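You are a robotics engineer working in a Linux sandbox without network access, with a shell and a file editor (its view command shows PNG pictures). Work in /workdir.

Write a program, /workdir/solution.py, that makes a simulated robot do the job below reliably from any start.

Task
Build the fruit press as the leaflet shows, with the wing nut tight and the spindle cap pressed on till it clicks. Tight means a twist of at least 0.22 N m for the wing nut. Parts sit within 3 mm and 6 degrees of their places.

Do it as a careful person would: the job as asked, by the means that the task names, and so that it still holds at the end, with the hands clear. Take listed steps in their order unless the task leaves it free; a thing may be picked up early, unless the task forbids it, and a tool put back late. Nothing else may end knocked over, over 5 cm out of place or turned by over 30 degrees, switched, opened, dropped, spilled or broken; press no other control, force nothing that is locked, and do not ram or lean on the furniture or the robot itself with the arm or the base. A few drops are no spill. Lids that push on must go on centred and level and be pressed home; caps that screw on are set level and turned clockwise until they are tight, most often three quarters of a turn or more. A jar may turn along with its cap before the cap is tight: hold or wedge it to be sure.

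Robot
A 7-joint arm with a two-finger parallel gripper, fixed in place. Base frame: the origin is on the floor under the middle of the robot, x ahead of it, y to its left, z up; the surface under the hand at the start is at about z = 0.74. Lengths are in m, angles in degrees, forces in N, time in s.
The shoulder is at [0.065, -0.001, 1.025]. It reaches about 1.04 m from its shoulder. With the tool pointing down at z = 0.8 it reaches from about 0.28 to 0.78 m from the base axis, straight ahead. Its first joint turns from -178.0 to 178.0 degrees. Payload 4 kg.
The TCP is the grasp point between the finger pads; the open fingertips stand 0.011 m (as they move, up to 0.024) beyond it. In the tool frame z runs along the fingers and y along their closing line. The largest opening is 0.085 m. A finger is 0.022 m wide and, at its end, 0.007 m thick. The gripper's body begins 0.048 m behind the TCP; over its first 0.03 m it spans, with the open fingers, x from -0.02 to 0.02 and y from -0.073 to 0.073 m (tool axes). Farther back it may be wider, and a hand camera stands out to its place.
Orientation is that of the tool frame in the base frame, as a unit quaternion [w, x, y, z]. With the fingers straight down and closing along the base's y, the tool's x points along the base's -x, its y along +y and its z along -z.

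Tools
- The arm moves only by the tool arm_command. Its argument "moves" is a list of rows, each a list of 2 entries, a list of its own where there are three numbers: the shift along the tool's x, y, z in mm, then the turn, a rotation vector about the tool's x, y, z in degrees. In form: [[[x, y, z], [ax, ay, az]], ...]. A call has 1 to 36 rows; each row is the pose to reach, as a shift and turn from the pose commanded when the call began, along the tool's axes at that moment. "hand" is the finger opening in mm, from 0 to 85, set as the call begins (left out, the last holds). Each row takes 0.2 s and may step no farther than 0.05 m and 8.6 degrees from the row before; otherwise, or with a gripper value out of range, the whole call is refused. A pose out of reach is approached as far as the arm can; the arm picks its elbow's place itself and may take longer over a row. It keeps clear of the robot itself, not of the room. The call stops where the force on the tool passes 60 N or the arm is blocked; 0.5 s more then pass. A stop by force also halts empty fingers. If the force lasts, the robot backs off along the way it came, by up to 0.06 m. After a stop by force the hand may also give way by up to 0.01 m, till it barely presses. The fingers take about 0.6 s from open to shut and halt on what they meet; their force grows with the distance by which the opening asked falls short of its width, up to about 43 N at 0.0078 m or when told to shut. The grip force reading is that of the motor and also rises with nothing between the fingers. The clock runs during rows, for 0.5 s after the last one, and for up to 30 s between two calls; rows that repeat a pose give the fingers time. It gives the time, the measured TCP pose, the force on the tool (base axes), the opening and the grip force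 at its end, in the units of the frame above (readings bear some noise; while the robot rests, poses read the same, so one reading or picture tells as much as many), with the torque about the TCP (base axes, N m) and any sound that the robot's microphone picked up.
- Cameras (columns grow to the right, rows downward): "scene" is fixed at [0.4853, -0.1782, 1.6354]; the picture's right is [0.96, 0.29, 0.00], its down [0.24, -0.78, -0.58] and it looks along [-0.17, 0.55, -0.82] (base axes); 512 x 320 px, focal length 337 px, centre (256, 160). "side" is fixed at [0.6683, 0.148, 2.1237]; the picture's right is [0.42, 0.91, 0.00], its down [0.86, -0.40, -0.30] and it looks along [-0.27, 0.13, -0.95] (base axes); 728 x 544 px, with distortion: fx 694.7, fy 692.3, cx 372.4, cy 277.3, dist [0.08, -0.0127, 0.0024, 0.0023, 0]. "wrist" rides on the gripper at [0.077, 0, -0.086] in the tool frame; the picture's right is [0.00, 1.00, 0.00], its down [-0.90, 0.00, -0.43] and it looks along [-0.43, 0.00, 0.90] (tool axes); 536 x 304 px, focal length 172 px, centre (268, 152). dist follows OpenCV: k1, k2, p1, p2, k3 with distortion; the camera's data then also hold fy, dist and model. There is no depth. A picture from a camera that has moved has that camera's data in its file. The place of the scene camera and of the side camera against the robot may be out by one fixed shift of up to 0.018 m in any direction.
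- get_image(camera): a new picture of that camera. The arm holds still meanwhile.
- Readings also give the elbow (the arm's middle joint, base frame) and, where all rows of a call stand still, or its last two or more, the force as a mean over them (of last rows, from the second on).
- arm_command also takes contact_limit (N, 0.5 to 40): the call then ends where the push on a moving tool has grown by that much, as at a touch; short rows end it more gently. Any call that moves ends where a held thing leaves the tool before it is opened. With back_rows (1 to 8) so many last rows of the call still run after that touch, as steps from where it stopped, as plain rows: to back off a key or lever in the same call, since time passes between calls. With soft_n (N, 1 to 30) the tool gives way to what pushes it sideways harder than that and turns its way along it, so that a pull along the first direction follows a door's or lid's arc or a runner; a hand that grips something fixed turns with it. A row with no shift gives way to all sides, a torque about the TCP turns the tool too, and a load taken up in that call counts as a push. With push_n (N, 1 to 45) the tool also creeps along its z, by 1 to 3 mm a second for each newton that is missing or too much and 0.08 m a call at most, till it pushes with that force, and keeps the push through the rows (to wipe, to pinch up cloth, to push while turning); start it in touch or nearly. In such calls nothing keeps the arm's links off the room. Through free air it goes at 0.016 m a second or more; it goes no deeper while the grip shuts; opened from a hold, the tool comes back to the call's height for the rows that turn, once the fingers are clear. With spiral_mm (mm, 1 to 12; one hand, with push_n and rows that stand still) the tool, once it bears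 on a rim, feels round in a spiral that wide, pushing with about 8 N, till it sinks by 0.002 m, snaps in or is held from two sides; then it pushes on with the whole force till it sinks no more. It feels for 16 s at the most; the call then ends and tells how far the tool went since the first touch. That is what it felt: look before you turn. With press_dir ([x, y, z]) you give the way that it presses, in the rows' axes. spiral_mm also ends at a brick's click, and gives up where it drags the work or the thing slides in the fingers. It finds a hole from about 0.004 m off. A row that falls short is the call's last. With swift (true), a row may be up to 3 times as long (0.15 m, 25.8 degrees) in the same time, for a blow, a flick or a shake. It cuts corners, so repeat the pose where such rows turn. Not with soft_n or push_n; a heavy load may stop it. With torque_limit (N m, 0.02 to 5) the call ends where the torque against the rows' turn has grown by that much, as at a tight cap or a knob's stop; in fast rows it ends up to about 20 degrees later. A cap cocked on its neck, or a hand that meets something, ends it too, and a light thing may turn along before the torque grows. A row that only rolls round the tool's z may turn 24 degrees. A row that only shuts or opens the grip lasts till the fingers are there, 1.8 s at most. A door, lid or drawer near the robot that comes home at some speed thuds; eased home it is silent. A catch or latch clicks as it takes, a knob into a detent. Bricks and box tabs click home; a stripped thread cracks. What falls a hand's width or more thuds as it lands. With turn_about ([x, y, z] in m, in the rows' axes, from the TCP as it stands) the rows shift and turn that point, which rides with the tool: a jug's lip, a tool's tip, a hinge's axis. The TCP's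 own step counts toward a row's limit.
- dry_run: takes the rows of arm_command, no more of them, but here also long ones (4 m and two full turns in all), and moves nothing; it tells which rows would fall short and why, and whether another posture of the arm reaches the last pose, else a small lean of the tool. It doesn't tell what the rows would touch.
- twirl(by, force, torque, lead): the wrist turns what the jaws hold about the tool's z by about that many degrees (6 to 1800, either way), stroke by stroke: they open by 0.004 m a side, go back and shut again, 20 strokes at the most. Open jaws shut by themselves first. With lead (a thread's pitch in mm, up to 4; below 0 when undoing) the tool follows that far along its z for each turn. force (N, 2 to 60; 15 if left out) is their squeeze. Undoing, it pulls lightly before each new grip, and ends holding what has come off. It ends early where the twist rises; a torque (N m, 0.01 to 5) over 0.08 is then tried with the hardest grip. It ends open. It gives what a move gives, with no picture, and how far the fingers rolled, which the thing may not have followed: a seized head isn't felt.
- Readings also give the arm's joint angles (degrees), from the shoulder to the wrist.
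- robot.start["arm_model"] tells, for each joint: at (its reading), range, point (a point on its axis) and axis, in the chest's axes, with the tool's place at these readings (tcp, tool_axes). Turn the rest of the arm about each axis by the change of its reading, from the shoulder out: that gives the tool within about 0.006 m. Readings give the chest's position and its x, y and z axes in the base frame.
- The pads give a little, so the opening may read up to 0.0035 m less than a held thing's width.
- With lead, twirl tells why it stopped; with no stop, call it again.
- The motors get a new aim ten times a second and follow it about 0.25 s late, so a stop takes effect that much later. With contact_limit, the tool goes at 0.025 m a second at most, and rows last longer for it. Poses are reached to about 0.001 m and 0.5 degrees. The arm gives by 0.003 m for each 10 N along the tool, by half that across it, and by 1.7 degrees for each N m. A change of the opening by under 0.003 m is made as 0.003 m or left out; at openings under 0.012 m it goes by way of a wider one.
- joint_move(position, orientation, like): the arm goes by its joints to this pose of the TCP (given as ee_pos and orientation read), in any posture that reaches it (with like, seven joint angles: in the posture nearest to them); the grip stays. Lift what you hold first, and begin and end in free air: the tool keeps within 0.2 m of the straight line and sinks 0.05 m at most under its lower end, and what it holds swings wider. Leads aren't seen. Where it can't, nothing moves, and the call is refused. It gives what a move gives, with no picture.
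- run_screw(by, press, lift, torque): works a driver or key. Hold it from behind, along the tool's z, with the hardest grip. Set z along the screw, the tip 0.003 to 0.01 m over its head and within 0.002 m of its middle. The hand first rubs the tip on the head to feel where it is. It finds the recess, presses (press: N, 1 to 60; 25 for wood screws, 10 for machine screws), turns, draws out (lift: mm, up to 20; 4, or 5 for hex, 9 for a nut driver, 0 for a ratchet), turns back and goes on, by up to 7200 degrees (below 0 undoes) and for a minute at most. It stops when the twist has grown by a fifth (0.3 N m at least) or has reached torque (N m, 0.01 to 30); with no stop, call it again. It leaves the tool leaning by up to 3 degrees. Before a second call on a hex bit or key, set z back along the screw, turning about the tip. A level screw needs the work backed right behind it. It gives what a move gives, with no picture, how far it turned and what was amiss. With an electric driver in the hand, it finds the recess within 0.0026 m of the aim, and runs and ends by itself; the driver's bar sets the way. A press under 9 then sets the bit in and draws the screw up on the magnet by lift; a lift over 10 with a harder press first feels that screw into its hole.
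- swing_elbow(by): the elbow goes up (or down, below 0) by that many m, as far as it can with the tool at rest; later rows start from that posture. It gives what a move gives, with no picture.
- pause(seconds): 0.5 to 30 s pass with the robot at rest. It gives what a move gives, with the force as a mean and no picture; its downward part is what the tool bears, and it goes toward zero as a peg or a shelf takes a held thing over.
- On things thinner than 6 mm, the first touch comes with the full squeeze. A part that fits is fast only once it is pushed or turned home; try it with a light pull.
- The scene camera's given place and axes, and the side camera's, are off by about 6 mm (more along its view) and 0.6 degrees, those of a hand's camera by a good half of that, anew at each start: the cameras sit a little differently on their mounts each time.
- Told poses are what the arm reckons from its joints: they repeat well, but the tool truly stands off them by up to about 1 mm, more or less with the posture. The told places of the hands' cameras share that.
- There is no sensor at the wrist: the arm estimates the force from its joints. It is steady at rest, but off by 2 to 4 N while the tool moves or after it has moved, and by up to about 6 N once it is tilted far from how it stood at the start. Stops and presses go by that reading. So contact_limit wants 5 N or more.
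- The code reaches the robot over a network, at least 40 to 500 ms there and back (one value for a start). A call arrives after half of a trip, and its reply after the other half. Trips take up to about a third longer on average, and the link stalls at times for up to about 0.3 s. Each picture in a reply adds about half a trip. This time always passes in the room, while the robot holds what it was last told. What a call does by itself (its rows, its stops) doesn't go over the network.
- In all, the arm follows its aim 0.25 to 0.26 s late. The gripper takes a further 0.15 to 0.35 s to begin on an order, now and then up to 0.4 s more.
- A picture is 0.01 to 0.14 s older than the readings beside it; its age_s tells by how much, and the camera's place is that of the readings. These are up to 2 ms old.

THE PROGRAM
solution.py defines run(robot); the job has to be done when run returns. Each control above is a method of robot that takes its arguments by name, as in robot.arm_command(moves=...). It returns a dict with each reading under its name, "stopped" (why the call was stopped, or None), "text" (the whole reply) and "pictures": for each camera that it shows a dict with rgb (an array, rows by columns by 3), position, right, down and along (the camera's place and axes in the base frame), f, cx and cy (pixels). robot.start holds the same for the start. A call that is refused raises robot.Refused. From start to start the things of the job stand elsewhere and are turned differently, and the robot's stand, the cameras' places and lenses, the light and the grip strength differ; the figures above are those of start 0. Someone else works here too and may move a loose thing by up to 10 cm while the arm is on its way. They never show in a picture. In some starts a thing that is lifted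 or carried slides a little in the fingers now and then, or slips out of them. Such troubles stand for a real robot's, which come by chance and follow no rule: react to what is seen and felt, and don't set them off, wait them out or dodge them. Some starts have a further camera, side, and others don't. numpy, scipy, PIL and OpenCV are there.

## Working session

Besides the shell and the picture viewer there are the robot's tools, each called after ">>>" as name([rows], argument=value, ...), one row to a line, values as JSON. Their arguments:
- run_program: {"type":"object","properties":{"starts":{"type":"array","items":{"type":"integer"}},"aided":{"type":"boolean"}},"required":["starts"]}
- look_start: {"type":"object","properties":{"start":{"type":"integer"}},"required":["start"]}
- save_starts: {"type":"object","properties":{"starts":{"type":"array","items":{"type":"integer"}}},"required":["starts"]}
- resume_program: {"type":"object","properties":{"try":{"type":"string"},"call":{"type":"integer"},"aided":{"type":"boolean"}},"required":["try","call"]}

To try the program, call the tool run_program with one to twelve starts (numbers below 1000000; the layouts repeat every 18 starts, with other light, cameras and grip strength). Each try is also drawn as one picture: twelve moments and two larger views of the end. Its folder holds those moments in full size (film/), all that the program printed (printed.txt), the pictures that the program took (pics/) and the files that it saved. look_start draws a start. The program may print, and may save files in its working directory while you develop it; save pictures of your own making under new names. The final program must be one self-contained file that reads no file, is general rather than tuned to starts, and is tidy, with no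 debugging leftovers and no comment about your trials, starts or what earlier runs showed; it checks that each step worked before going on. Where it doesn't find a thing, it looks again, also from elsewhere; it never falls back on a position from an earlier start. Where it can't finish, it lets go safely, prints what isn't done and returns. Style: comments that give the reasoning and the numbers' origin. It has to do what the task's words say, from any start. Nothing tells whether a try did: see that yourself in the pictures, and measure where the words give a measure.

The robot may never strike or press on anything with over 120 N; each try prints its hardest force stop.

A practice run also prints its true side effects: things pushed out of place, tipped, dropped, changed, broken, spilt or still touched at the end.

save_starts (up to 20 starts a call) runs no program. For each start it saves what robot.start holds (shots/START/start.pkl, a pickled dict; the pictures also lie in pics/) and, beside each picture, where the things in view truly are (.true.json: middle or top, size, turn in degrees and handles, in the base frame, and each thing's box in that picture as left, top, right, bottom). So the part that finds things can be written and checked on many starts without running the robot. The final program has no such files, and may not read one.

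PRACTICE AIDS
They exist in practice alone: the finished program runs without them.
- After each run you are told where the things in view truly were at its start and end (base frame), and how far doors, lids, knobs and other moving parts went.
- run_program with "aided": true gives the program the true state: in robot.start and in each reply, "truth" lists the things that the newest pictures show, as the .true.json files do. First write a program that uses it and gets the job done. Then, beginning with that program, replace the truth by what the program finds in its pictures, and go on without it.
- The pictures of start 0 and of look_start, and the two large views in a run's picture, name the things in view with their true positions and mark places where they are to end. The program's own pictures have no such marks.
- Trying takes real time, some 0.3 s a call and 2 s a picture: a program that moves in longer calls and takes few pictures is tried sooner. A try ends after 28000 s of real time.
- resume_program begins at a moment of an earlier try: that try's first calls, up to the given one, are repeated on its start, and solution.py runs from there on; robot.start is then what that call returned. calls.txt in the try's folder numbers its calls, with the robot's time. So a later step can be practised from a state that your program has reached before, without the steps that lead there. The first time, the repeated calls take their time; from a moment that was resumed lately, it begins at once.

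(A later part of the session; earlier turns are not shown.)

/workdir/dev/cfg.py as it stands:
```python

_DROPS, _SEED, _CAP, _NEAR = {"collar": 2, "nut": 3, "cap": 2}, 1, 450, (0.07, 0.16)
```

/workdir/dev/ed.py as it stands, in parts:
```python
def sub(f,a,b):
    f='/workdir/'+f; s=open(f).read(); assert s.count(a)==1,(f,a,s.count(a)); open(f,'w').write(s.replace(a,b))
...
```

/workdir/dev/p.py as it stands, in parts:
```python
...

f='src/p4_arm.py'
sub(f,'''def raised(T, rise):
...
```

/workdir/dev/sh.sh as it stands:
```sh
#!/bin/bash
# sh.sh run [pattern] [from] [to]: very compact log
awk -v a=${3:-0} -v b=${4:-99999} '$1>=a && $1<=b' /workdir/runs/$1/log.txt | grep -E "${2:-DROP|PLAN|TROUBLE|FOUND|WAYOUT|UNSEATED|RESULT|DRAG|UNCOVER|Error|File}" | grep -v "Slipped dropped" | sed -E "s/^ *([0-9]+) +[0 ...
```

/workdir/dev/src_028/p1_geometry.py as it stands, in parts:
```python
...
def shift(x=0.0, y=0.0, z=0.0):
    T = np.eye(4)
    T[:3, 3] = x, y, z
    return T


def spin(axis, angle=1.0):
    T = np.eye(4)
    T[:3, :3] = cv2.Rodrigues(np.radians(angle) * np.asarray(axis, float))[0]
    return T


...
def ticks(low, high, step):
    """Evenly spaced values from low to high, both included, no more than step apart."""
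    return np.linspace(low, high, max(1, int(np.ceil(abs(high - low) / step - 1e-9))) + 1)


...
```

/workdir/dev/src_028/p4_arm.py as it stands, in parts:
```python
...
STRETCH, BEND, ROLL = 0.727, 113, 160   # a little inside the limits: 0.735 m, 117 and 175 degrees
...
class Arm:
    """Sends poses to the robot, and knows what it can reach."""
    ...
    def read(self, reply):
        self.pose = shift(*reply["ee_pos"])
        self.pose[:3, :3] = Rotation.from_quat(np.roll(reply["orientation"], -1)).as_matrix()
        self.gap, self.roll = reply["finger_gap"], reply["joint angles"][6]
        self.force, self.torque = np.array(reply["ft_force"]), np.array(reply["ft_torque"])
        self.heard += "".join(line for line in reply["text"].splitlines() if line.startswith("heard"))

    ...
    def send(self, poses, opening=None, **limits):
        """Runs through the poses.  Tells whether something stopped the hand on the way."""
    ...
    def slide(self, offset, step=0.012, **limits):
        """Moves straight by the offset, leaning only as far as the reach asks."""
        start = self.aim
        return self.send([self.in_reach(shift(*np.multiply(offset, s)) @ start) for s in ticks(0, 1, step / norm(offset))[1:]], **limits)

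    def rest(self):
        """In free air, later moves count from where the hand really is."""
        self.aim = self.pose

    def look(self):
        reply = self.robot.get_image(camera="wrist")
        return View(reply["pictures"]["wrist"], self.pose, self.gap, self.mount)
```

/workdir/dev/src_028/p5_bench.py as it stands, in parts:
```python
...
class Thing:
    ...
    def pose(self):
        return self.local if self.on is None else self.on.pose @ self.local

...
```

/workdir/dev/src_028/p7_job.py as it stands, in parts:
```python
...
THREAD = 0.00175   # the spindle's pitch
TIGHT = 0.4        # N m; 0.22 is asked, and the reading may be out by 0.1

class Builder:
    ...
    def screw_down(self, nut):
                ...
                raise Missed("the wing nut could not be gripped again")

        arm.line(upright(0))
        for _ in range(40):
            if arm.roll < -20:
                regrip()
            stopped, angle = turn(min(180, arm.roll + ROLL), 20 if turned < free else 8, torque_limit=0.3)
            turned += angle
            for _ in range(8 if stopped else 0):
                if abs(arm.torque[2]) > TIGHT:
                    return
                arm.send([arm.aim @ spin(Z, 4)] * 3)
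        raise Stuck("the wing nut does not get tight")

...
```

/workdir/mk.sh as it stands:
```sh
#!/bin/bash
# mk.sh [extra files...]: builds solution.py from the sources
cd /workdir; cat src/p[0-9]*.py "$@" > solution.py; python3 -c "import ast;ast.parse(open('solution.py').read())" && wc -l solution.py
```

```bash
cd /workdir; for s in $(seq 112 123); do echo "== $s"; dev/sh.sh 029_start$s "TROUBLE|FOUND|WAYOUT|UNSEATED|DRAG|UNCOVER|Error|File|snap|crack|thud"; grep -E "send" runs/029_start$s/log.txt | awk '{for(i=1;i<=NF;i++) if($i=="Tz") print $(i+1)}' | sort -g | awk 'NR==1{a=$1} END{print "Tz range", a, $1}'; done
```

```text
== 112
308 TROUBLE Missed the cap is not where it should be
325 cap FOUND [.3917 .3661 .75 ] 0 (- -)
336 send 2 - [.4684 .4539 .9734] err [-.8 .5 5.7] .3 F [-1.0 -2.8 9.2] Tz -.17 gap .0208 ['heard: snap']
Tz range -0.38 0.41
== 113
122 TROUBLE Missed the stave is not where it should be
123 UNSEATED stave ([-.0 -.0 .0] [.0 .0 .0])
139 stave FOUND [.5061 .5812 .8294] 0 ('stand' -)
347 send 2 - [.4978 .5227 .9726] err [.1 1.2 8.5] .6 F [.0 -.1 10.9] Tz .14 gap .0208 ['heard: snap']
Tz range -0.13 0.47
== 114
307 TROUBLE Slipped a part has slipped
324 cap FOUND [.5231 .5717 .75 ] 0 (- -)
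336 send 2 - [.3398 .5532 .9721] err [-.3 .5 7.2] .4 F [-3.7 1.3 10.9] Tz -.07 gap .0209 ['heard: snap']
Tz range -0.23 0.43
== 115
340 send 2 - [.436 .4855 .9732] err [-.1 -.7 6.3] .2 F [.3 -2.8 11.9] Tz -.3 gap .0208 ['heard: snap']
Tz range -0.44 0.48
== 116
182 UNSEATED stave ([.2 .3 .0] [.1 -3.5 -.1])
232 TROUBLE Missed the block is not where it should be
249 block FOUND [.2527 .2605 .75 ] 0 (- -)
255 TROUBLE Slipped a part has slipped
255 send 15 - [.3073 .3628 .9811] err [-78.2 -144.1 -12.5] 11.2 F [.1 3.6 -2.9] Tz -.06 gap .0 ['heard: thud' 'stopped in row 8: the held thing left t
272 block FOUND [.257 .2983 .75 ] 0 (- -)
394 send 2 - [.3871 .5059 .9716] err [-.5 .3 8.0] .4 F [-5.0 .8 11.5] Tz .18 gap .0208 ['heard: snap']
Tz range -0.28 0.7
== 117
320 send 2 - [.4577 .4529 .9724] err [-.5 -.9 7.3] .2 F [-.7 -3.3 9.6] Tz .15 gap .0205 ['heard: snap']
Tz range -0.24 0.42
== 118
259 TROUBLE Slipped a part has slipped
259 send 17 - [.5078 .2975 .988] err [74.3 -147.0 -2.3] 20.5 F [-.5 .2 -.5] Tz .09 gap .0 ['heard: thud' 'stopped in row 9: the held thing left the to
276 nut FOUND [.5282 .2899 .775 ] 0 (- -)
367 send 2 - [.4333 .4449 .9705] err [-.0 -.2 6.1] .2 F [-2.6 -2.5 10.9] Tz .15 gap .0204 ['heard: snap']
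Tz range -0.18 0.41
== 119
332 send 2 - [.3473 .608 .9717] err [.2 -.9 9.3] .5 F [.3 -4.3 12.3] Tz -.05 gap .0207 ['heard: snap']
Tz range -0.31 0.52
== 120
309 send 6 - CL9 [.3201 .5694 .9718] err [.1 -.2 1.6] .4 F [-1.4 -1.9 -16.1] Tz .14 gap .0207 ['heard: snap' 'stopped in row 6: the force on the tool 
Tz range -0.15 0.41
== 121
24 TROUBLE Slipped a part has slipped
41 disc FOUND [.2611 .3573 .752 ] 0 (- -)
353 send 2 - [.4621 .4674 .9715] err [-.3 .1 6.1] .4 F [-3.2 -2.2 11.2] Tz .03 gap .0208 ['heard: snap']
Tz range -0.27 0.44
== 122
347 send 2 - [.4078 .4681 .9706] err [.1 .0 4.6] .2 F [-2.1 -2.5 9.3] Tz .03 gap .0205 ['heard: snap']
Tz range -0.3 0.49
== 123
228 TROUBLE Slipped a part has slipped
245 nut FOUND [.5017 .1393 .7509] 138 (- -)
350 send 2 - [.3699 .4608 .973] err [-.3 -.3 4.9] .3 F [.0 -2.8 8.1] Tz .2 gap .0207 ['heard: snap']
Tz range -0.57 0.41
```

View /workdir/runs/029_start122/film.png

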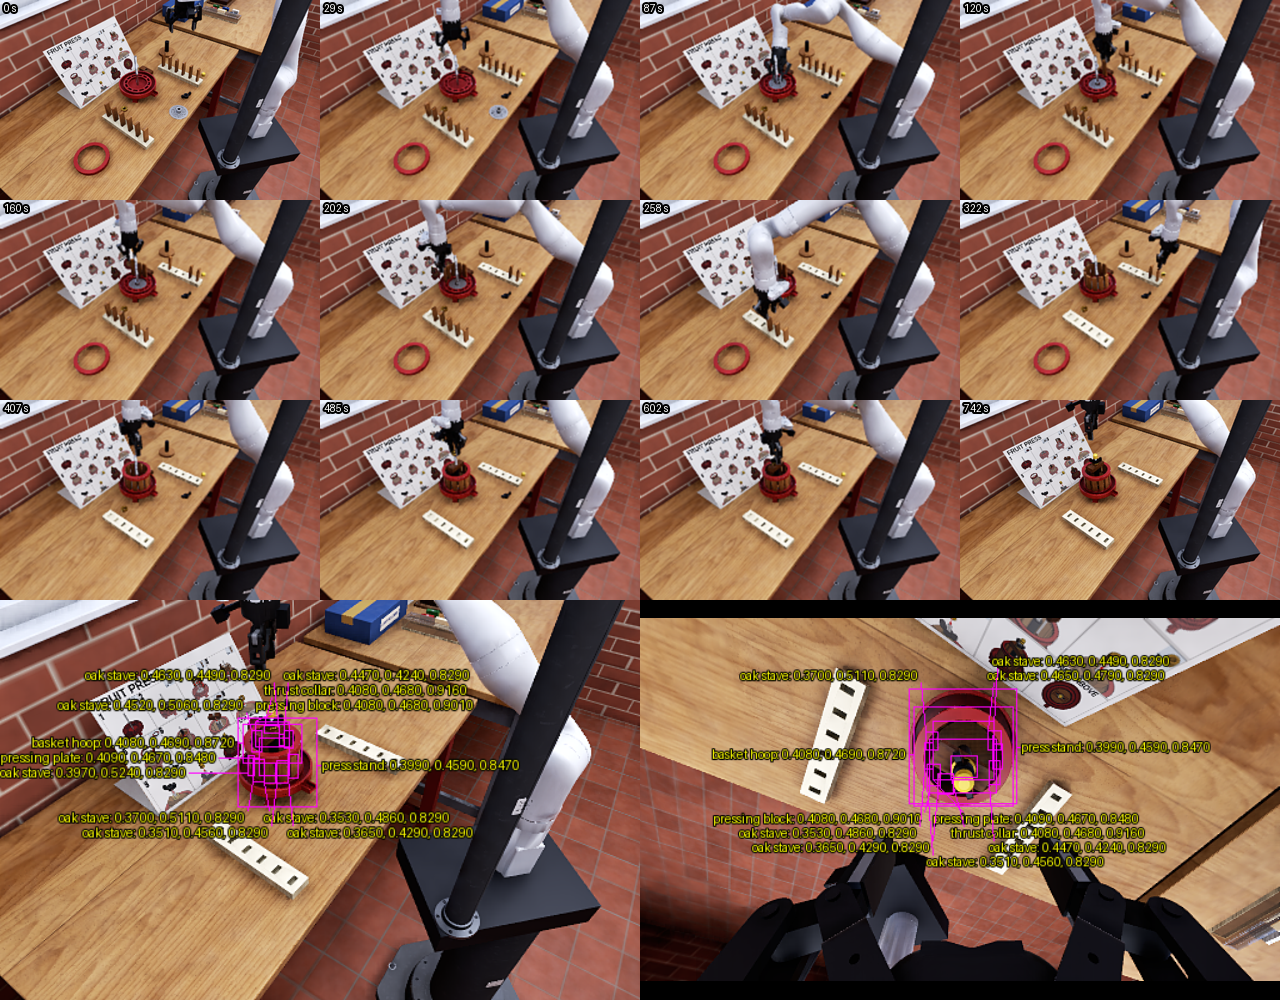

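```bash
cd /workdir; for s in 112 118 120 123; do echo "== $s"; n=$(grep -n "SEATED nut" runs/029_start$s/log.txt | head -1 | cut -d: -f1); sed -n "$((n-17)),$((n))p" runs/029_start$s/log.txt | grep send | sed -E "s/^ *([0-9]+) +[0-9.]+/\1/; s/ d0\.[0-9]+ j6.* j7 [-0-9]+\/([-0-9]+) j3 -?[0-9]+/ j7 \1/; s/\[[-0-9., ]+, ([0-9.]+)\] err.* F/z \1 F/" | cut -c1-170; done
```

```text
== 112
291    send 23 None {'torque_limit': 0.3} z 0.9486 F [-0.7, -2.3, 0.4] Tz 0.24 gap 0.0256 j7 -147 
292    send 1 0.07  z 0.9489 F [0.0, -1.3, -0.2] Tz 0.18 gap 0.0708 j7 -147 
293    send 8 None  z 0.9483 F [-1.5, -1.1, 0.1] Tz 0.12 gap 0.0708 j7 20 
294    send 1 None  z 0.9495 F [-0.1, -1.0, -0.5] Tz 0.07 gap 0.0708 j7 20 
295    send 1 0  z 0.9494 F [1.7, 0.5, -0.2] Tz 0.06 gap 0.0256 j7 20 
296    send 23 None {'torque_limit': 0.3} z 0.9492 F [0.0, -2.4, 0.0] Tz -0.17 gap 0.0239 j7 -89 ['stopped in row 16: the torque grew by the amount asked; the ']
297    send 3 None  z 0.9492 F [-0.4, -1.6, -0.3] Tz 0.37 gap 0.0244 j7 -92 
298    send 3 None  z 0.9492 F [-1.0, -2.0, -0.5] Tz 0.3 gap 0.0248 j7 -95 
299    send 3 None  z 0.9491 F [0.8, -1.6, -1.7] Tz 0.12 gap 0.0252 j7 -99 
300    send 3 None  z 0.9491 F [1.4, -0.3, -1.7] Tz 0.31 gap 0.0256 j7 -102 
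301    send 3 None  z 0.949 F [2.6, -0.6, -1.5] Tz 0.33 gap 0.0256 j7 -106 
302    send 3 None  z 0.949 F [2.8, -0.5, -0.1] Tz 0.41 gap 0.0256 j7 -109 
303    send 1 0.0376  z 0.9491 F [0.9, -0.8, -0.4] Tz -0.1 gap 0.038 j7 -110 
304    send 4 None  z 0.9938 F [-0.5, -1.0, -2.0] Tz 0.0 gap 0.038 j7 -109 
305    send 4 0.085  z 0.9958 F [-0.7, -1.9, -2.5] Tz 0.04 gap 0.0853 j7 -108 
== 118
341    send 1 0.07  z 0.9478 F [-0.5, -0.8, 0.7] Tz 0.06 gap 0.07 j7 -48 
342    send 8 None  z 0.947 F [-1.1, -0.4, 0.6] Tz 0.1 gap 0.07 j7 76 
343    send 1 None  z 0.9498 F [-1.2, -0.6, 0.5] Tz 0.05 gap 0.07 j7 76 
344    send 1 0  z 0.95 F [-0.5, 1.1, 0.9] Tz 0.04 gap 0.0241 j7 76 
345    send 23 None {'torque_limit': 0.3} z 0.9491 F [1.9, -2.4, 0.2] Tz 0.1 gap 0.0241 j7 -90 
346    send 1 0.07  z 0.9492 F [-0.1, -0.1, 0.0] Tz 0.07 gap 0.0704 j7 -90 
347    send 8 None  z 0.9484 F [-0.7, -0.7, 0.3] Tz 0.09 gap 0.0704 j7 75 
348    send 1 None  z 0.9497 F [-0.7, -0.6, 0.1] Tz 0.06 gap 0.0704 j7 75 
349    send 1 0  z 0.949 F [-0.9, -0.8, -0.1] Tz 0.11 gap 0.0241 j7 75 
350    send 23 None {'torque_limit': 0.3} z 0.9489 F [0.1, -1.8, 0.1] Tz -0.07 gap 0.0241 j7 40 ['stopped in row 6: the torque grew by the amount asked; the c']
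351    send 3 None  z 0.9488 F [0.8, -0.7, 2.3] Tz 0.19 gap 0.0241 j7 37 
352    send 3 None  z 0.9488 F [0.8, -1.4, 3.0] Tz 0.41 gap 0.0241 j7 33 
353    send 1 0.0361  z 0.9477 F [0.3, -0.8, 0.3] Tz 0.18 gap 0.0364 j7 33 
354    send 4 None  z 0.9926 F [-1.1, -1.3, 0.4] Tz 0.11 gap 0.0364 j7 35 
355    send 6 0.085  z 0.9942 F [-1.2, -0.7, 1.1] Tz 0.13 gap 0.0847 j7 35 
== 120
286    send 1 0.07  z 0.9481 F [0.7, -0.8, -0.6] Tz 0.07 gap 0.0699 j7 -64 
287    send 8 None  z 0.9477 F [1.4, -0.4, -0.6] Tz 0.1 gap 0.0699 j7 70 
288    send 1 None  z 0.9492 F [1.1, -0.7, -0.4] Tz 0.03 gap 0.0699 j7 71 
289    send 1 0  z 0.9492 F [0.6, -2.8, -0.1] Tz 0.08 gap 0.026 j7 71 
290    send 9 None {'torque_limit': 0.3} z 0.9484 F [-0.8, -2.8, 0.4] Tz 0.1 gap 0.026 j7 -65 
291    send 1 0.07  z 0.9488 F [-0.3, -1.8, 0.3] Tz 0.03 gap 0.0704 j7 -65 
292    send 8 None  z 0.9481 F [0.9, -0.3, -0.9] Tz 0.0 gap 0.0704 j7 72 
293    send 1 None  z 0.9496 F [1.4, -0.7, -1.0] Tz -0.02 gap 0.0704 j7 72 
294    send 1 0  z 0.9496 F [1.1, -2.1, -0.8] Tz 0.0 gap 0.026 j7 72 
295    send 23 None {'torque_limit': 0.3} z 0.9494 F [1.3, -0.2, 0.0] Tz -0.15 gap 0.0239 j7 35 ['stopped in row 7: the torque grew by the amount asked; the c']
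296    send 3 None  z 0.9494 F [2.0, -0.8, 0.2] Tz 0.39 gap 0.0239 j7 32 
297    send 3 None  z 0.9494 F [2.3, -0.8, -0.5] Tz 0.41 gap 0.0239 j7 29 
298    send 1 0.0359  z 0.9494 F [2.0, -0.4, -0.9] Tz 0.05 gap 0.0363 j7 28 
299    send 4 None  z 0.9936 F [0.2, -0.9, -1.6] Tz 0.11 gap 0.0363 j7 31 
300    send 4 0.085  z 0.9953 F [0.3, 0.2, -1.0] Tz 0.09 gap 0.0851 j7 31 
== 123
325    send 9 None {'torque_limit': 0.3} z 0.9489 F [0.1, -3.0, -1.2] Tz -0.13 gap 0.026 j7 -99 
326    send 1 0.07  z 0.9487 F [-0.1, -1.4, -1.4] Tz 0.11 gap 0.0704 j7 -99 
327    send 8 None  z 0.9484 F [1.3, -0.4, -0.5] Tz 0.06 gap 0.0704 j7 20 
328    send 1 None  z 0.9497 F [0.8, -0.8, -1.0] Tz 0.07 gap 0.0704 j7 20 
329    send 1 0  z 0.9497 F [-0.8, -1.9, -0.7] Tz 0.19 gap 0.026 j7 20 
330    send 9 None {'torque_limit': 0.3} z 0.949 F [-0.2, -1.6, -0.2] Tz 0.11 gap 0.026 j7 -99 
331    send 1 0.07  z 0.9483 F [0.2, 0.1, -0.1] Tz 0.07 gap 0.0704 j7 -99 
332    send 8 None  z 0.9485 F [-0.7, -0.1, -1.0] Tz 0.18 gap 0.0704 j7 20 
333    send 1 None  z 0.9487 F [-0.3, -0.3, -0.6] Tz 0.18 gap 0.0704 j7 20 
334    send 1 0  z 0.9491 F [0.6, 0.1, -0.6] Tz -0.1 gap 0.026 j7 20 
335    send 23 None {'torque_limit': 0.3} z 0.9488 F [0.7, -0.6, 0.8] Tz -0.06 gap 0.026 j7 -40 ['stopped in row 9: the torque grew by the amount asked; the c']
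336    send 3 None  z 0.9487 F [-0.5, -0.6, 0.1] Tz 0.41 gap 0.026 j7 -43 
337    send 1 0.038  z 0.9488 F [-0.5, -0.5, 0.1] Tz 0.26 gap 0.0375 j7 -43 
338    send 4 None  z 0.9927 F [0.9, -1.2, -1.0] Tz 0.12 gap 0.0375 j7 -41 
339    send 4 0.085  z 0.9955 F [0.2, -1.1, -0.9] Tz 0.09 gap 0.0849 j7 -41 
```

```bash
cd /workdir; cp solution.py dev/solution_029.py; grep -l crack runs/*/log.txt | head; sed -n 294,298p runs/029_start112/calls.txt | cut -c1-200
cat > solution.py <<'E'
import numpy as np
def run(robot):
    r = robot.pause(seconds=1); print(r["text"])
    out = []
    for k in range(4):
        r = robot.pause(seconds=0.5); out.append(r["ft_torque"][2])
    print("rest", out)
    out = []
    for k in range(18):
        r = robot.arm_command(moves=[[[0, 0, 0], [0, 0, 4]]] * 3)
        a = r["ft_torque"][2]; h = [l for l in r["text"].splitlines() if l.startswith("heard")]
        b = [robot.pause(seconds=0.5)["ft_torque"][2] for _ in range(2)]
        print(k, r["joint angles"][6], r["finger_gap"], a, b, h)
        if min(b) > 0.75: break
    print(r["text"])
    r = robot.arm_command(moves=[[[0, 0, 0], [0, 0, 0]]], hand=70)
    print("open", r["ft_torque"][2], [robot.pause(seconds=0.5)["ft_torque"][2] for _ in range(4)])
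E
```

```text
294 590.4 s arm_command
295 591.6 s arm_command
296 595.4 s arm_command
297 596.6 s arm_command
298 597.8 s arm_command
```

>>> resume_program(try="029_start112", call=296)

```text
start 112: the program ran to its end; ended at 637 s after 37 calls; force stops 0; side effects: none; picture: runs/030_start112/film.png
truly, at the start (base frame, m): press stand middle [0.476, 0.464, 0.847], turned 131.0 degrees; drain disc middle [0.394, 0.648, 0.752], turned -62.0 degrees; pressing plate middle [0.721, 0.284, 0.782], turned -121.0 degrees; basket hoop middle [0.136, 0.785, 0.748], turned -34.0 degrees; pressing block middle [0.58, 0.14, 0.75], turned -24.0 degrees; thrust collar middle [0.32, 0.559, 0.745], turned 9.0 degrees; oak stave middle [0.23, 0.658, 0.793], turned -46.0 degrees; oak stave middle [0.571, 0.314, 0.793], turned -43.0 degrees; oak stave middle [0.136, 0.566, 0.793], turned -46.0 degrees; oak stave middle [0.482, 0.217, 0.793], turned -43.0 degrees; oak stave middle [0.601, 0.346, 0.793], turned -43.0 degrees; oak stave middle [0.167, 0.597, 0.793], turned -46.0 degrees; oak stave middle [0.512, 0.249, 0.793], turned -43.0 degrees; oak stave middle [0.073, 0.504, 0.793], turned -46.0 degrees; oak stave middle [0.199, 0.627, 0.793], turned -46.0 degrees; oak stave middle [0.542, 0.281, 0.793], turned -43.0 degrees
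truly, at the end (base frame, m): press stand middle [0.476, 0.464, 0.847], turned 131.0 degrees; drain disc middle [0.467, 0.455, 0.794], turned -96.0 degrees; pressing plate middle [0.466, 0.455, 0.848], turned -117.0 degrees; basket hoop middle [0.466, 0.456, 0.872], turned -82.0 degrees; pressing block middle [0.467, 0.455, 0.901], turned -49.0 degrees; thrust collar middle [0.467, 0.455, 0.916], turned -39.0 degrees; oak stave middle [0.485, 0.51, 0.829], turned -19.0 degrees; oak stave middle [0.51, 0.493, 0.829], turned -49.0 degrees; oak stave middle [0.411, 0.474, 0.829], turned -109.0 degrees; oak stave middle [0.478, 0.399, 0.829], turned 11.0 degrees; oak stave middle [0.523, 0.466, 0.829], turned -79.0 degrees; oak stave middle [0.428, 0.499, 0.829], turned -139.0 degrees; oak stave middle [0.505, 0.412, 0.829], turned -140.0 degrees; oak stave middle [0.423, 0.417, 0.829], turned -47.0 degrees; oak stave middle [0.455, 0.512, 0.829], turned 11.0 degrees; oak stave middle [0.521, 0.437, 0.829], turned -108.0 degrees
t: 597.0
ee_pos: [0.4651, 0.4559, 0.949]
orientation: [0.001, 0.982, -0.191, 0.0]
ft_force: [-0.4, -0.9, -0.5]
mean force: [-0.48, -1.69, -0.27]
ft_torque: [0.12, 0.17, -0.11]
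finger_gap: 0.0239
grasp_force: 25.7
joint angles: [31.3, 52.7, -45.7, 53.9, 34.9, 84.9, -88.8]
elbow: [0.347, 0.1659, 1.284]
chest position: [-0.0001, -0.0, 1.0248]
chest axes: [[1.0, 0.0, 0.0], [0.0, 1.0, 0.0], [0.0, 0.0, 1.0]]
rest [0.04, -0.02, 0.05, -0.01]
0 -91.6 0.0244 0.25 [0.22, 0.19] []
1 -95.2 0.0248 0.18 [0.17, 0.06] []
2 -98.9 0.0252 0.22 [0.24, 0.23] []
3 -102.5 0.0256 0.42 [0.46, 0.44] []
4 -105.8 0.0256 0.66 [0.56, 0.52] []
5 -109.2 0.0256 0.87 [0.53, 0.52] []
6 -113.5 0.026 0.73 [0.69, 0.56] []
7 -116.7 0.0265 1.03 [0.75, 0.8] []
8 -120.0 0.0265 1.21 [0.97, 0.88] []
t: 629.1
ee_pos: [0.466, 0.4554, 0.9489]
orientation: [0.0, 0.884, -0.467, 0.001]
ft_force: [-0.7, -1.5, -0.1]
mean force: [0.51, -1.19, -0.22]
ft_torque: [0.04, -0.32, 1.21]
finger_gap: 0.0265
grasp_force: 25.8
joint angles: [33.2, 51.0, -39.4, 54.2, 29.9, 83.2, -120.0]
elbow: [0.3353, 0.1719, 1.293]
joints allow a turn about the tool's z of: [60.0, -310.0]
chest position: [-0.0001, -0.0, 1.0248]
chest axes: [[1.0, 0.0, 0.0], [0.0, 1.0, 0.0], [0.0, 0.0, 1.0]]
open -0.04 [-0.03, -0.03, -0.03, -0.03]
```

```bash
cd /workdir/dev; cat ed.py; cat > e1.py <<'E'
from ed import *
sub("p7_job.py", '''TIGHT = 0.4        # N m; 0.22 is asked, and the reading may be out by 0.1''', '''TIGHT = 0.5        # N m; 0.22 is asked, and the reading may be out by 0.2''')
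sub("p7_job.py", '''            for _ in range(8 if stopped else 0):
                if abs(arm.torque[2]) > TIGHT:
                    return
                arm.send([arm.aim @ spin(Z, 4)] * 3)
''', '''            # The pads may slip round the hub, by up to 35 degrees, before they bear on the wings.
            for _ in range(12 if stopped else 0):
                if arm.roll < -ROLL - 5:
                    break
                arm.send([arm.aim @ spin(Z, 4)] * 3)
                if arm.torque[2] > TIGHT and arm.steady_twist() > TIGHT:
                    return
''')
sub("p4_arm.py", '''    def look(self):
''', '''    def steady_twist(self):
        """The torque about the vertical, which reads best at rest."""
        self.read(self.robot.pause(seconds=0.5))
        return self.torque[2]

    def look(self):
''')
E
python3 e1.py; cd ..; echo '
_DROPS, _SEED, _CAP, _NEAR = {"collar": 1, "nut": 4, "cap": 2}, 5, 520, (0.085, 0.125)' > dev/cfg.py; ./mk.sh dev/hook.py dev/states.py dev/cfg.py dev/resume.py
```

```text
def sub(f,a,b):
    f='/workdir/'+f; s=open(f).read(); assert s.count(a)==1,(f,a,s.count(a)); open(f,'w').write(s.replace(a,b))
def cut(f,a,b,new):
    f='/workdir/'+f; s=open(f).read(); i=s.index(a); j=s.index(b,i) if b else len(s); open(f,'w').write(s[:i]+new+s[j:])
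2171 solution.py
Traceback (most recent call last):
  File "/workdir/dev/e1.py", line 2, in <module>
    sub("p7_job.py", '''TIGHT = 0.4        # N m; 0.22 is asked, and the reading may be out by 0.1''', '''TIGHT = 0.5        # N m; 0.22 is asked, and the reading may be out by 0.2''')
    ~~~^^^^^^^^^^^^^^^^^^^^^^^^^^^^^^^^^^^^^^^^^^^^^^^^^^^^^^^^^^^^^^^^^^^^^^^^^^^^^^^^^^^^^^^^^^^^^^^^^^^^^^^^^^^^^^^^^^^^^^^^^^^^^^^^^^^^^^^^^^^^^^^^^^^^^^^^^^^^^^^^^^^^^^^^^^^^^^^^^
  File "/workdir/dev/ed.py", line 2, in sub
    f='/workdir/'+f; s=open(f).read(); assert s.count(a)==1,(f,a,s.count(a)); open(f,'w').write(s.replace(a,b))
                       ~~~~^^^
FileNotFoundError: [Errno 2] No such file or directory: '/workdir/p7_job.py'
```

```bash
cd /workdir/dev; sed -i 's/sub("p/sub("src\/p/' e1.py; python3 e1.py; cd ..; ./mk.sh dev/hook.py dev/states.py dev/cfg.py dev/resume.py
```

```text
2179 solution.py
```

>>> resume_program(try="026_start105", call=224)

```text
start 105: the program ran to its end; ended at 1766 s after 521 calls; force stops 0; side effects: fp nut was dropped, not set down; fp collar was dropped, not set down; picture: runs/031_start105/film.png
truly, at the start (base frame, m): press stand middle [0.359, 0.451, 0.847], turned -46.0 degrees; drain disc middle [0.182, 0.362, 0.752], turned 55.0 degrees; pressing plate middle [0.761, 0.218, 0.782], turned -67.0 degrees; basket hoop middle [0.029, 0.69, 0.748], turned -60.0 degrees; pressing block middle [0.519, 0.384, 0.75], turned -143.0 degrees; thrust collar middle [0.321, 0.647, 0.745], turned -143.0 degrees; oak stave middle [0.227, 0.666, 0.793], turned -47.0 degrees; oak stave middle [0.518, 0.268, 0.793], turned -45.0 degrees; oak stave middle [0.131, 0.575, 0.793], turned -47.0 degrees; oak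 stave middle [0.425, 0.174, 0.793], turned -45.0 degrees; oak stave middle [0.549, 0.299, 0.793], turned -45.0 degrees; oak stave middle [0.163, 0.605, 0.793], turned -47.0 degrees; oak stave middle [0.456, 0.205, 0.793], turned -45.0 degrees; oak stave middle [0.066, 0.515, 0.793], turned -47.0 degrees; oak stave middle [0.195, 0.635, 0.793], turned -47.0 degrees; oak stave middle [0.487, 0.236, 0.793], turned -45.0 degrees
truly, at the end (base frame, m): press stand middle [0.359, 0.451, 0.847], turned -47.0 degrees; drain disc middle [0.368, 0.461, 0.794], turned -6.0 degrees; pressing plate middle [0.368, 0.461, 0.848], turned -69.0 degrees; basket hoop middle [0.369, 0.46, 0.872], turned -93.0 degrees; pressing block middle [0.368, 0.461, 0.901], turned -47.0 degrees; thrust collar middle [0.369, 0.46, 0.916], turned -133.0 degrees; oak stave middle [0.411, 0.5, 0.829], turned -47.0 degrees; oak stave middle [0.424, 0.443, 0.829], turned -107.0 degrees; oak stave middle [0.329, 0.502, 0.829], turned -138.0 degrees; oak stave middle [0.352, 0.404, 0.829], turned -17.0 degrees; oak stave middle [0.425, 0.473, 0.829], turned -77.0 degrees; oak stave middle [0.355, 0.517, 0.829], turned 13.0 degrees; oak stave middle [0.381, 0.404, 0.829], turned 13.0 degrees; oak stave middle [0.312, 0.447, 0.829], turned -77.0 degrees; oak stave middle [0.386, 0.515, 0.829], turned -17.0 degrees; oak stave middle [0.408, 0.418, 0.829], turned -138.0 degrees
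collar+ nut+ nut+ nut+ nut+ cap+
t 1766
```

```bash
cd /workdir; dev/sh.sh 031_start105
```

```text
0 PLAN collar cost 1.5/1.1 pitch 0 w 32 slant 0 [.321 .646 .745] -> stand [.369 .46 .911] tilt 0 1.0s
7 DROP collar [.34 .571 .978] row 8 14
24 collar FOUND [.3396 .5713 .745 ] 0 (- -)
24 PLAN collar cost 3.3/2.9 pitch 20 w 32 slant 20 [.34 .571 .745] -> stand [.369 .46 .911] tilt 0 1.1s
29 RESULT ok collar 24
38 PLAN nut cost 1.0/1.0 pitch 0 w 24 slant 0 [.544 .135 .753] -> stand [.369 .46 .931] tilt 0 .1s
45 DROP nut [.426 .356 .985] row 11 18
62 nut FOUND [.4289 .3601 .7534] 0 (- -)
62 PLAN nut cost 4.0/1.7 pitch 10 w 7 slant 10 [.429 .36 .753] -> bench [.357 .289 .74 ] tilt 0 5.6s
73 PLAN nut cost 1.1/1.0 pitch 0 w 24 slant 0 [.357 .289 .753] -> stand [.369 .46 .931] tilt 0 .1s
79 RESULT ok nut 36
81 DROP nut [.36 .335 .987] row 7 13
98 nut FOUND [.3597 .3337 .7534] 0 (- -)
98 PLAN nut cost 2.3/.5 pitch 0 w 7 slant 0 [.36 .334 .753] -> bench [.357 .289 .74 ] tilt 0 6.0s
110 PLAN nut cost 1.1/1.0 pitch 0 w 24 slant 0 [.357 .289 .753] -> stand [.369 .46 .931] tilt 0 .1s
116 RESULT ok nut 37
118 DROP nut [.358 .301 .966] row 6 13
135 nut FOUND [.3577 .3008 .7534] 0 (- -)
135 PLAN nut cost 1.1/1.0 pitch 0 w 24 slant 0 [.358 .301 .753] -> stand [.369 .46 .931] tilt 0 .1s
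140 RESULT ok nut 24
142 DROP nut [.362 .367 .986] row 8 14
159 nut FOUND [.332 .3284 .7507] 180 (- -)
159 PLAN nut cost 29.1/2.9 pitch -150 w 58 slant 30 [.332 .328 .751] -> bench [.357 .289 .767] tilt 180 5.0s
169 PLAN nut cost 25.7/3.2 pitch -150 w 58 slant 30 [.357 .289 .753] -> bench [.175 .426 .752] tilt 90 7.7s
179 PLAN nut cost 8.2/2.1 pitch 60 w 58 slant 30 [.187 .42 .752] -> bench [.187 .42 .74 ] tilt 20 3.7s
186 TROUBLE Missed the nut could not be gripped
203 nut FOUND [.1829 .41 .7519] 88 (- -)
203 PLAN nut cost 20.8/12.7 pitch -70 w 58 slant 23 [.183 .41 .752] -> bench [.187 .42 .74 ] tilt 20 .6s
203 DRAGPLAN nut .0 (0 ([.1834 .4058 .7855]) ([. .07 . ])) 2.2s
203 DRAG nut
224 nut FOUND [.1825 .4101 .7523] 89 (- -)
224 PLAN nut cost 20.6/12.5 pitch -70 w 58 slant 24 [.183 .41 .752] -> bench [.187 .42 .74 ] tilt 20 .6s
224 DRAGPLAN nut .0 (0 ([.1847 .4093 .7865]) ([. .07 . ])) 2.2s
224 DRAG nut
357 nut FOUND [.1827 .41 .7527] 89 (- -)
357 PLAN nut cost 11.3/5.3 pitch -60 w 58 slant 32 [.183 .41 .753] -> bench [.187 .42 .74 ] tilt 20 1.0s
367 PLAN nut cost 1.2/1.0 pitch 0 w 24 slant 0 [.187 .42 .753] -> stand [.369 .46 .931] tilt 0 .1s
372 RESULT ok nut 232
478 PLAN cap cost 1.6/1.5 pitch 10 w 21 slant 10 [.312 .188 .75 ] -> stand [.369 .46 .946] tilt 0 .8s
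485 DROP cap [.347 .351 .982] row 9 15
502 cap FOUND [.3472 .3513 .75 ] 0 (- -)
502 PLAN cap cost 7.3/7.3 pitch 20 w 21 slant 20 [.347 .351 .75 ] -> stand [.369 .459 .946] tilt 0 1.0s
507 RESULT ok cap 24
509 DROP cap [.348 .351 .983] row 6 22
521 RESULT CAPPED
```

```bash
cd /workdir; W=190 dev/sh.sh 031_start105 "." 169 187 | grep -v "^[0-9]* follow \(stand\|rack\|hoop\|plate\|block\)"; W=190 dev/sh.sh 031_start105 "send|guess" 203 212;  W=190 dev/sh.sh 031_start105 "guess" 190 360; cat dev/t42.py
```

```text
169 send 2 - [.358 .2885 .7819] err [-.6 -.0 -.6] .0 F [-1.7 .5 1.9] Tz -.31 gap .0699 
169 PLAN nut cost 25.7/3.2 pitch -150 w 58 slant 30 [.357 .289 .753] -> bench [.175 .426 .752] tilt 90 7.7s
170 send 4 .07 [.3622 .2836 .8061] err [-.1 .0 -.2] .2 F [-2.2 .9 .2] Tz -.09 gap .0699 
171 follow nut True share (.58 .71) ([-.1 3.0 .0] [.0 .0 -.4]) [.3593 .2871 .7534] 
172 send 10 - CL9 [.3633 .2813 .7619] err [-.8 .1 -.2] .1 F [-3.0 .8 -.3] Tz -.08 gap .0699 
173 send 1 0 [.3635 .2813 .7625] err [-.6 .1 .4] .4 F [-2.5 -1.2 2.6] Tz -.17 gap .058 
174 send 2 - [.3634 .2808 .7858] err [-.7 -.4 -.3] .3 F [-1.4 .9 -.9] Tz -.17 gap .058 
175 send 19 - [.1782 .4232 .7696] err [-.6 -.7 .4] .3 F [.2 -4.5 -1.9] Tz .36 gap .058 
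176 held nut .53 ([-.1 -.4 .4] [-.4 -.0 .0]) [.1868 .4193 .7622] 89.7 
177 send 3 - CL9 [.178 .4243 .7652] err [-.5 .1 8.7] .2 F [-1.4 -5.0 -1.8] Tz .59 gap .058 ['stopped in row 3: the force on the tool changed by as much a']
177 lowered nut short 5.7
178 send 1 .07 [.1781 .4243 .7652] err [.1 .0 .0] .0 F [-1.0 -5.0 -2.1] Tz .59 gap .0699 
179 send 2 - [.1782 .4242 .786] err [.2 -.0 .8] .0 F [-.1 -4.5 -2.5] Tz .15 gap .0699 
179 PLAN nut cost 8.2/2.1 pitch 60 w 58 slant 30 [.187 .42 .752] -> bench [.187 .42 .74 ] tilt 20 3.7s
181 send 37 .07 [.1932 .4175 .8038] err [.5 -.2 .4] .5 F [-.3 1.4 .6] Tz .22 gap .0699 
182 follow nut True share (.69 .73) ([-5.1 .0 1.6] [.0 -.8 -.0]) [.1864 .4148 .752 ] 
183 send 9 - CL9 [.191 .4124 .7686] err [-1.0 .2 -.1] .3 F [-.6 -.7 1.5] Tz .15 gap .0699 
184 send 1 0 [.1931 .4149 .777] err [1.1 2.7 8.3] .8 F [2.2 2.2 19.4] Tz .08 gap .0399 
185 send 1 .07 [.1931 .4148 .7772] err [1.1 2.6 8.5] .9 F [.2 .5 2.2] Tz .07 gap .0699 
186 send 3 - [.1918 .4121 .8034] err [-.2 -.1 .0] .3 F [-.8 .9 2.0] Tz -.16 gap .0699 
186 TROUBLE Missed the nut could not be gripped
187 send 1 .07590000000000001 [.1916 .4121 .8031] err [-.4 -.1 -.3] .2 F [-1.0 .8 2.0] Tz -.14 gap .076 
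187 nut ... [.1864 .4148 .752 ] 90 
203 guesses .09 [197 199 201 203] [.182 .41 .752] [(.67 [.183 .41 .752] 88 -)
204 send 7 - [.1825 .4057 .8252] err [-.9 -.1 -.3] .4 F [2.1 -.9 .9] Tz -.06 gap .0848 
205 send 1 0 [.1826 .4057 .8255] err [-.8 -.1 .0] .3 F [2.0 -.9 .9] Tz -.07 gap .0 
206 send 11 - CL9 [.1827 .4063 .7881] err [-.7 .5 8.6] .4 F [2.3 -.8 2.7] Tz .19 gap .0 ['stopped in row 11: the force on the tool changed by as much ']
207 send 6 - CL18 [.183 .476 .7869] err [.3 -.3 -.2] .2 F [.4 -1.2 1.6] Tz -.16 gap .0 
208 send 4 - [.1828 .4759 .8279] err [.1 -.5 .8] .1 F [1.3 -1.1 1.7] Tz -.37 gap .0 
209 send 12 .085 [.1313 .4489 1.0001] err [.0 -.6 .1] .3 F [1.1 -.8 .9] Tz -.17 gap .0848 
211 send 13 .085 [.1523 .5312 1.0003] err [-.0 -.5 .3] .4 F [.5 .1 1.4] Tz -.06 gap .0848 
195 guesses .24 [189 191 193 195] [.186 .415 .74 ] [(.72 [.182 .41 .752] 87 -)
203 guesses .09 [197 199 201 203] [.182 .41 .752] [(.67 [.183 .41 .752] 88 -)
216 guesses .24 [210 212 214 216] [.183 .48 .74 ] [(.59 [.182 .41 .752] 90 -)
224 guesses .09 [218 220 222 224] [.182 .41 .752] [(.57 [.183 .41 .752] 89 -)
237 guesses .24 [231 233 235 237] [.183 .48 .74 ] [(.52 [.178 .411 .753] 0 -)
245 guesses .09 [239 241 243 245] [.178 .411 .753] [(.48 [.183 .41 .753] 89 -)
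253 guesses .24 [247 249 251 253] [.359 .45 .74 ] [(.48 [.182 .409 .752] 87 -)
261 guesses .09 [255 257 259 261] [.182 .409 .752] [(.47 [.183 .41 .752] 90 -)
269 guesses .24 [263 265 267 269] [.564 .205 .74 ] [(.41 [.315 .451 .832] 7 -)
277 guesses .09 [271 273 275 277] [.315 .451 .832] [(.19 [.356 .418 .829] 88 -)
285 guesses .24 [279 281 283 285] [.424 .424 .74 ] [(.56 [.184 .412 .758] 70 -)
293 guesses .09 [287 289 291 293] [.184 .412 .758] [(.48 [.184 .41 .757] 67 -)
301 guesses .09 [295 297 299 301] [.184 .215 .753] [(.04 [.149 .132 .753] 0 -)
309 guesses .24 [303 305 307 309] [.205 .564 .74 ] [(.56 [.182 .409 .752] 90 -)
317 guesses .09 [311 313 315 317] [.182 .409 .752] [(.47 [.183 .41 .752] 90 -)
325 guesses .24 [319 321 323 325] [. .6 .74] [(.58 [.179 .417 .753] 180 -)
333 guesses .09 [327 329 331 333] [.179 .417 .753] [(.47 [.183 .41 .753] 90 -)
341 guesses .09 [335 337 339 341] [-.201 .835 .753] [(.04 [-.251 .813 .753] 180 -)
349 guesses .24 [343 345 347 349] [.6 . .74] [(.24 [.665 -.237 .753] 0 -)
357 guesses .09 [351 353 355 357] [ .665 -.237 .753] [(.05 [.574 -.304 .778] 102 -)
from lib import *
def crops(run,ns,p,w=50,k=3.5):
    R=recs(run); ims=[]
    for n in ns:
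        v,b=replay(run,n,R); uv=v.project(np.array(p)).astype(int)
        x0,y0=np.clip(uv-w,0,(536-2*w,304-2*w)); ims.append(cv2.resize((255*(v.rgb[y0:y0+2*w,x0:x0+2*w,::-1]/255.)**0.7).astype(np.uint8),(350,350),interpolation=cv2.INTER_CUBIC))
    return ims
if __name__=='__main__':
    ims=[]
    for a in sys.argv[2:]:
        ns,p,w=a.split(':'); ims+=crops(sys.argv[1],eval(ns),eval(p),int(w))
    save(ims,4)
```

```bash
cd /workdir/dev; python3 t42.py 031_start105 "(171,176,182,197):(0.186,0.415,0.755):50" "(199,201,203,218):(0.183,0.41,0.752):45" "(171,):(0.359,0.287,0.753):50"
```

```text
(no output)
```

View /workdir/v/a.png

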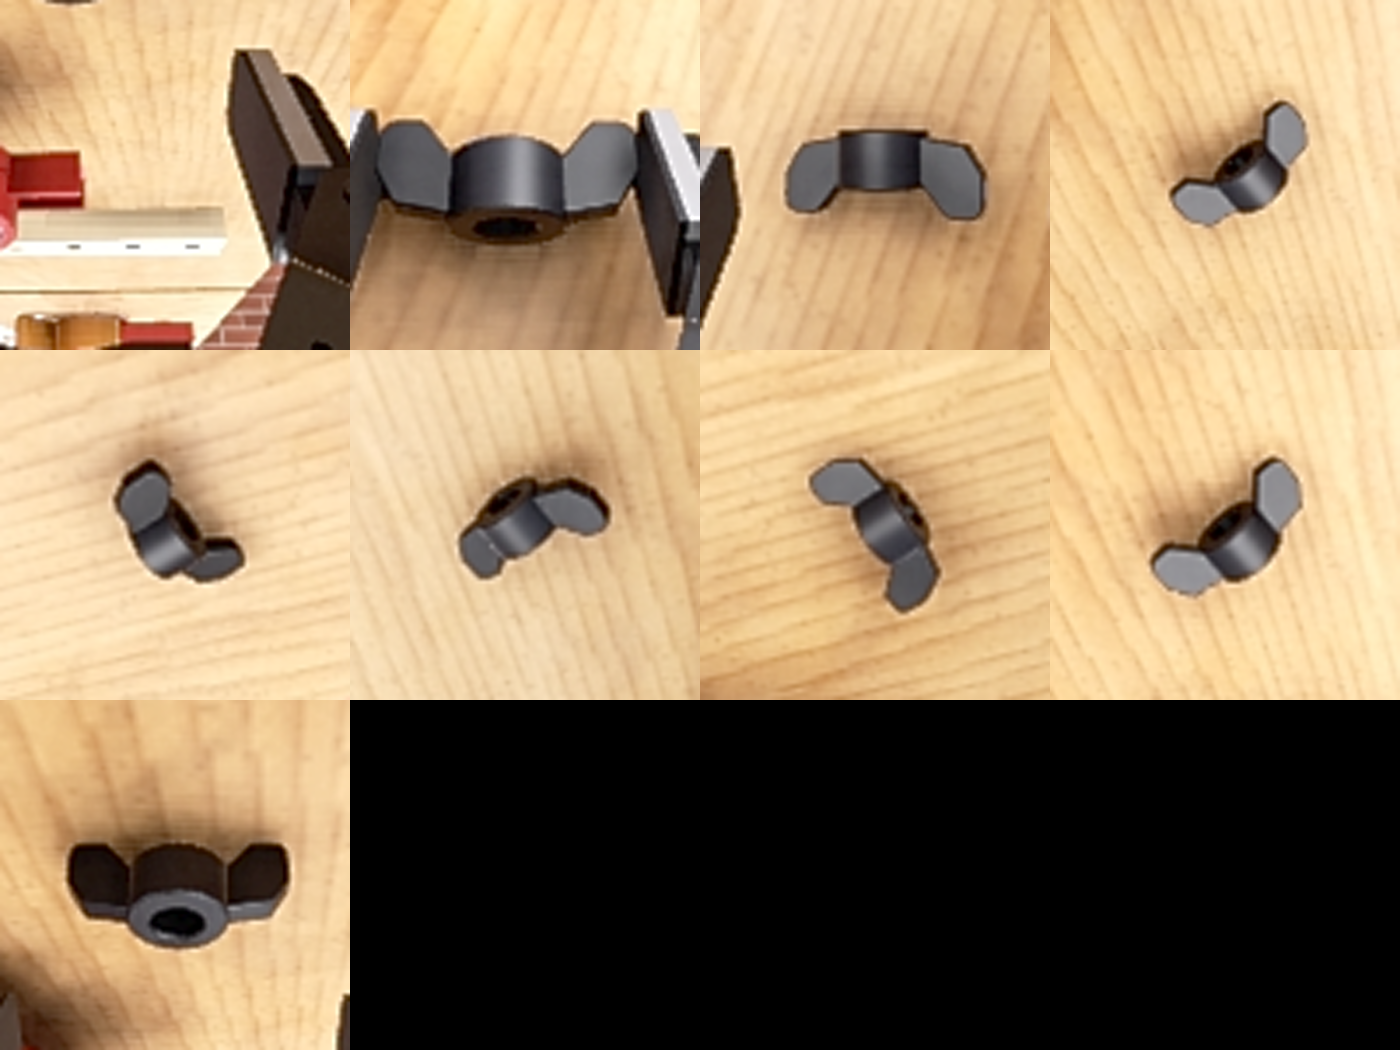

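```bash
cd /workdir; head -3 runs/031_start105/calls.txt; wc -l runs/031_start105/calls.txt; sed -n 425,433p runs/031_start105/calls.txt; ls runs/031_start105/pics | sed -n 1,3p;  ls runs/031_start105/pics | tail -2
```

```text
1 3.7 s arm_command
2 3.9 s get_image
3 6.1 s arm_command
745 runs/031_start105/calls.txt
425 959.0 s get_image
426 962.4 s arm_command
427 962.6 s get_image
428 976.1 s arm_command
429 978.5 s arm_command
430 981.4 s arm_command
431 984.9 s arm_command
432 986.4 s arm_command
433 989.5 s arm_command
258_wrist.json
258_wrist.png
260_wrist.json
803_wrist.json
803_wrist.png
```

```bash
cd /workdir; cat src/p[0-4]*.py > solution.py; cat >> solution.py <<'E'
def run(robot):
    robot.start = dict(robot.start); robot.start.setdefault("arm_model", {"point": [[0.065, 0, 0], [0, 0, 0]]})
    arm = Arm(robot)
    def say(t): print(t, arm.pose[:3, 3].round(4), arm.force, arm.gap)
    say("start"); arm.look()
    start = arm.aim
    rows = [shift(0.0, s, 0) @ start for s in ticks(0, 0.06, 0.005)[1:]]
    arm.send([start] * 3, push_n=6); say("pressed"); arm.rest()
    start = arm.aim
    rows = [shift(0.0, s, 0) @ start for s in ticks(0, 0.06, 0.005)[1:]]
    arm.send(rows, push_n=6); say("dragged"); arm.rest(); arm.look()
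    arm.slide(0.05 * Z); arm.look()
E
```

```text
(no output)
```

>>> resume_program(try="031_start105", call=430)

```text
start 105: the program ran to its end; ended at 988 s after 6 calls; force stops 0; side effects: fp nut was dropped, not set down; fp collar was dropped, not set down; picture: runs/032_start105/film.png
truly, at the start (base frame, m): press stand middle [0.359, 0.451, 0.847], turned -46.0 degrees; drain disc middle [0.182, 0.362, 0.752], turned 55.0 degrees; pressing plate middle [0.761, 0.218, 0.782], turned -67.0 degrees; basket hoop middle [0.029, 0.69, 0.748], turned -60.0 degrees; pressing block middle [0.519, 0.384, 0.75], turned -143.0 degrees; thrust collar middle [0.321, 0.647, 0.745], turned -143.0 degrees; oak stave middle [0.227, 0.666, 0.793], turned -47.0 degrees; oak stave middle [0.518, 0.268, 0.793], turned -45.0 degrees; oak stave middle [0.131, 0.575, 0.793], turned -47.0 degrees; oak stave middle [0.425, 0.174, 0.793], turned -45.0 degrees; oak stave middle [0.549, 0.299, 0.793], turned -45.0 degrees; oak stave middle [0.163, 0.605, 0.793], turned -47.0 degrees; oak stave middle [0.456, 0.205, 0.793], turned -45.0 degrees; oak stave middle [0.066, 0.515, 0.793], turned -47.0 degrees; oak stave middle [0.195, 0.635, 0.793], turned -47.0 degrees; oak stave middle [0.487, 0.236, 0.793], turned -45.0 degrees
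truly, at the end (base frame, m): press stand middle [0.359, 0.451, 0.847], turned -46.0 degrees; pressing plate middle [0.369, 0.461, 0.848], turned -68.0 degrees; basket hoop middle [0.369, 0.46, 0.872], turned -92.0 degrees; pressing block middle [0.368, 0.461, 0.901], turned -46.0 degrees; thrust collar middle [0.369, 0.46, 0.916], turned -132.0 degrees; oak stave middle [0.353, 0.404, 0.829], turned -16.0 degrees; oak stave middle [0.312, 0.446, 0.829], turned -76.0 degrees; oak stave middle [0.409, 0.418, 0.829], turned -137.0 degrees; oak stave middle [0.327, 0.42, 0.829], turned -46.0 degrees; wing nut middle [0.182, 0.429, 0.752], turned -116.0 degrees; spindle cap middle [0.313, 0.189, 0.75], turned -21.0 degrees; stave holder middle [0.147, 0.59, 0.751], turned -47.0 degrees; stave holder middle [0.472, 0.221, 0.751], turned -45.0 degrees
start [0.183  0.4063 0.7885] [ 2.3 -0.8  2.7] 0.0
pressed [0.1831 0.4064 0.7885] [ 2.2 -1.7  6.5] 0.0
dragged [0.183  0.4659 0.7799] [ 0.1 -2.4  1.3] 0.0
```

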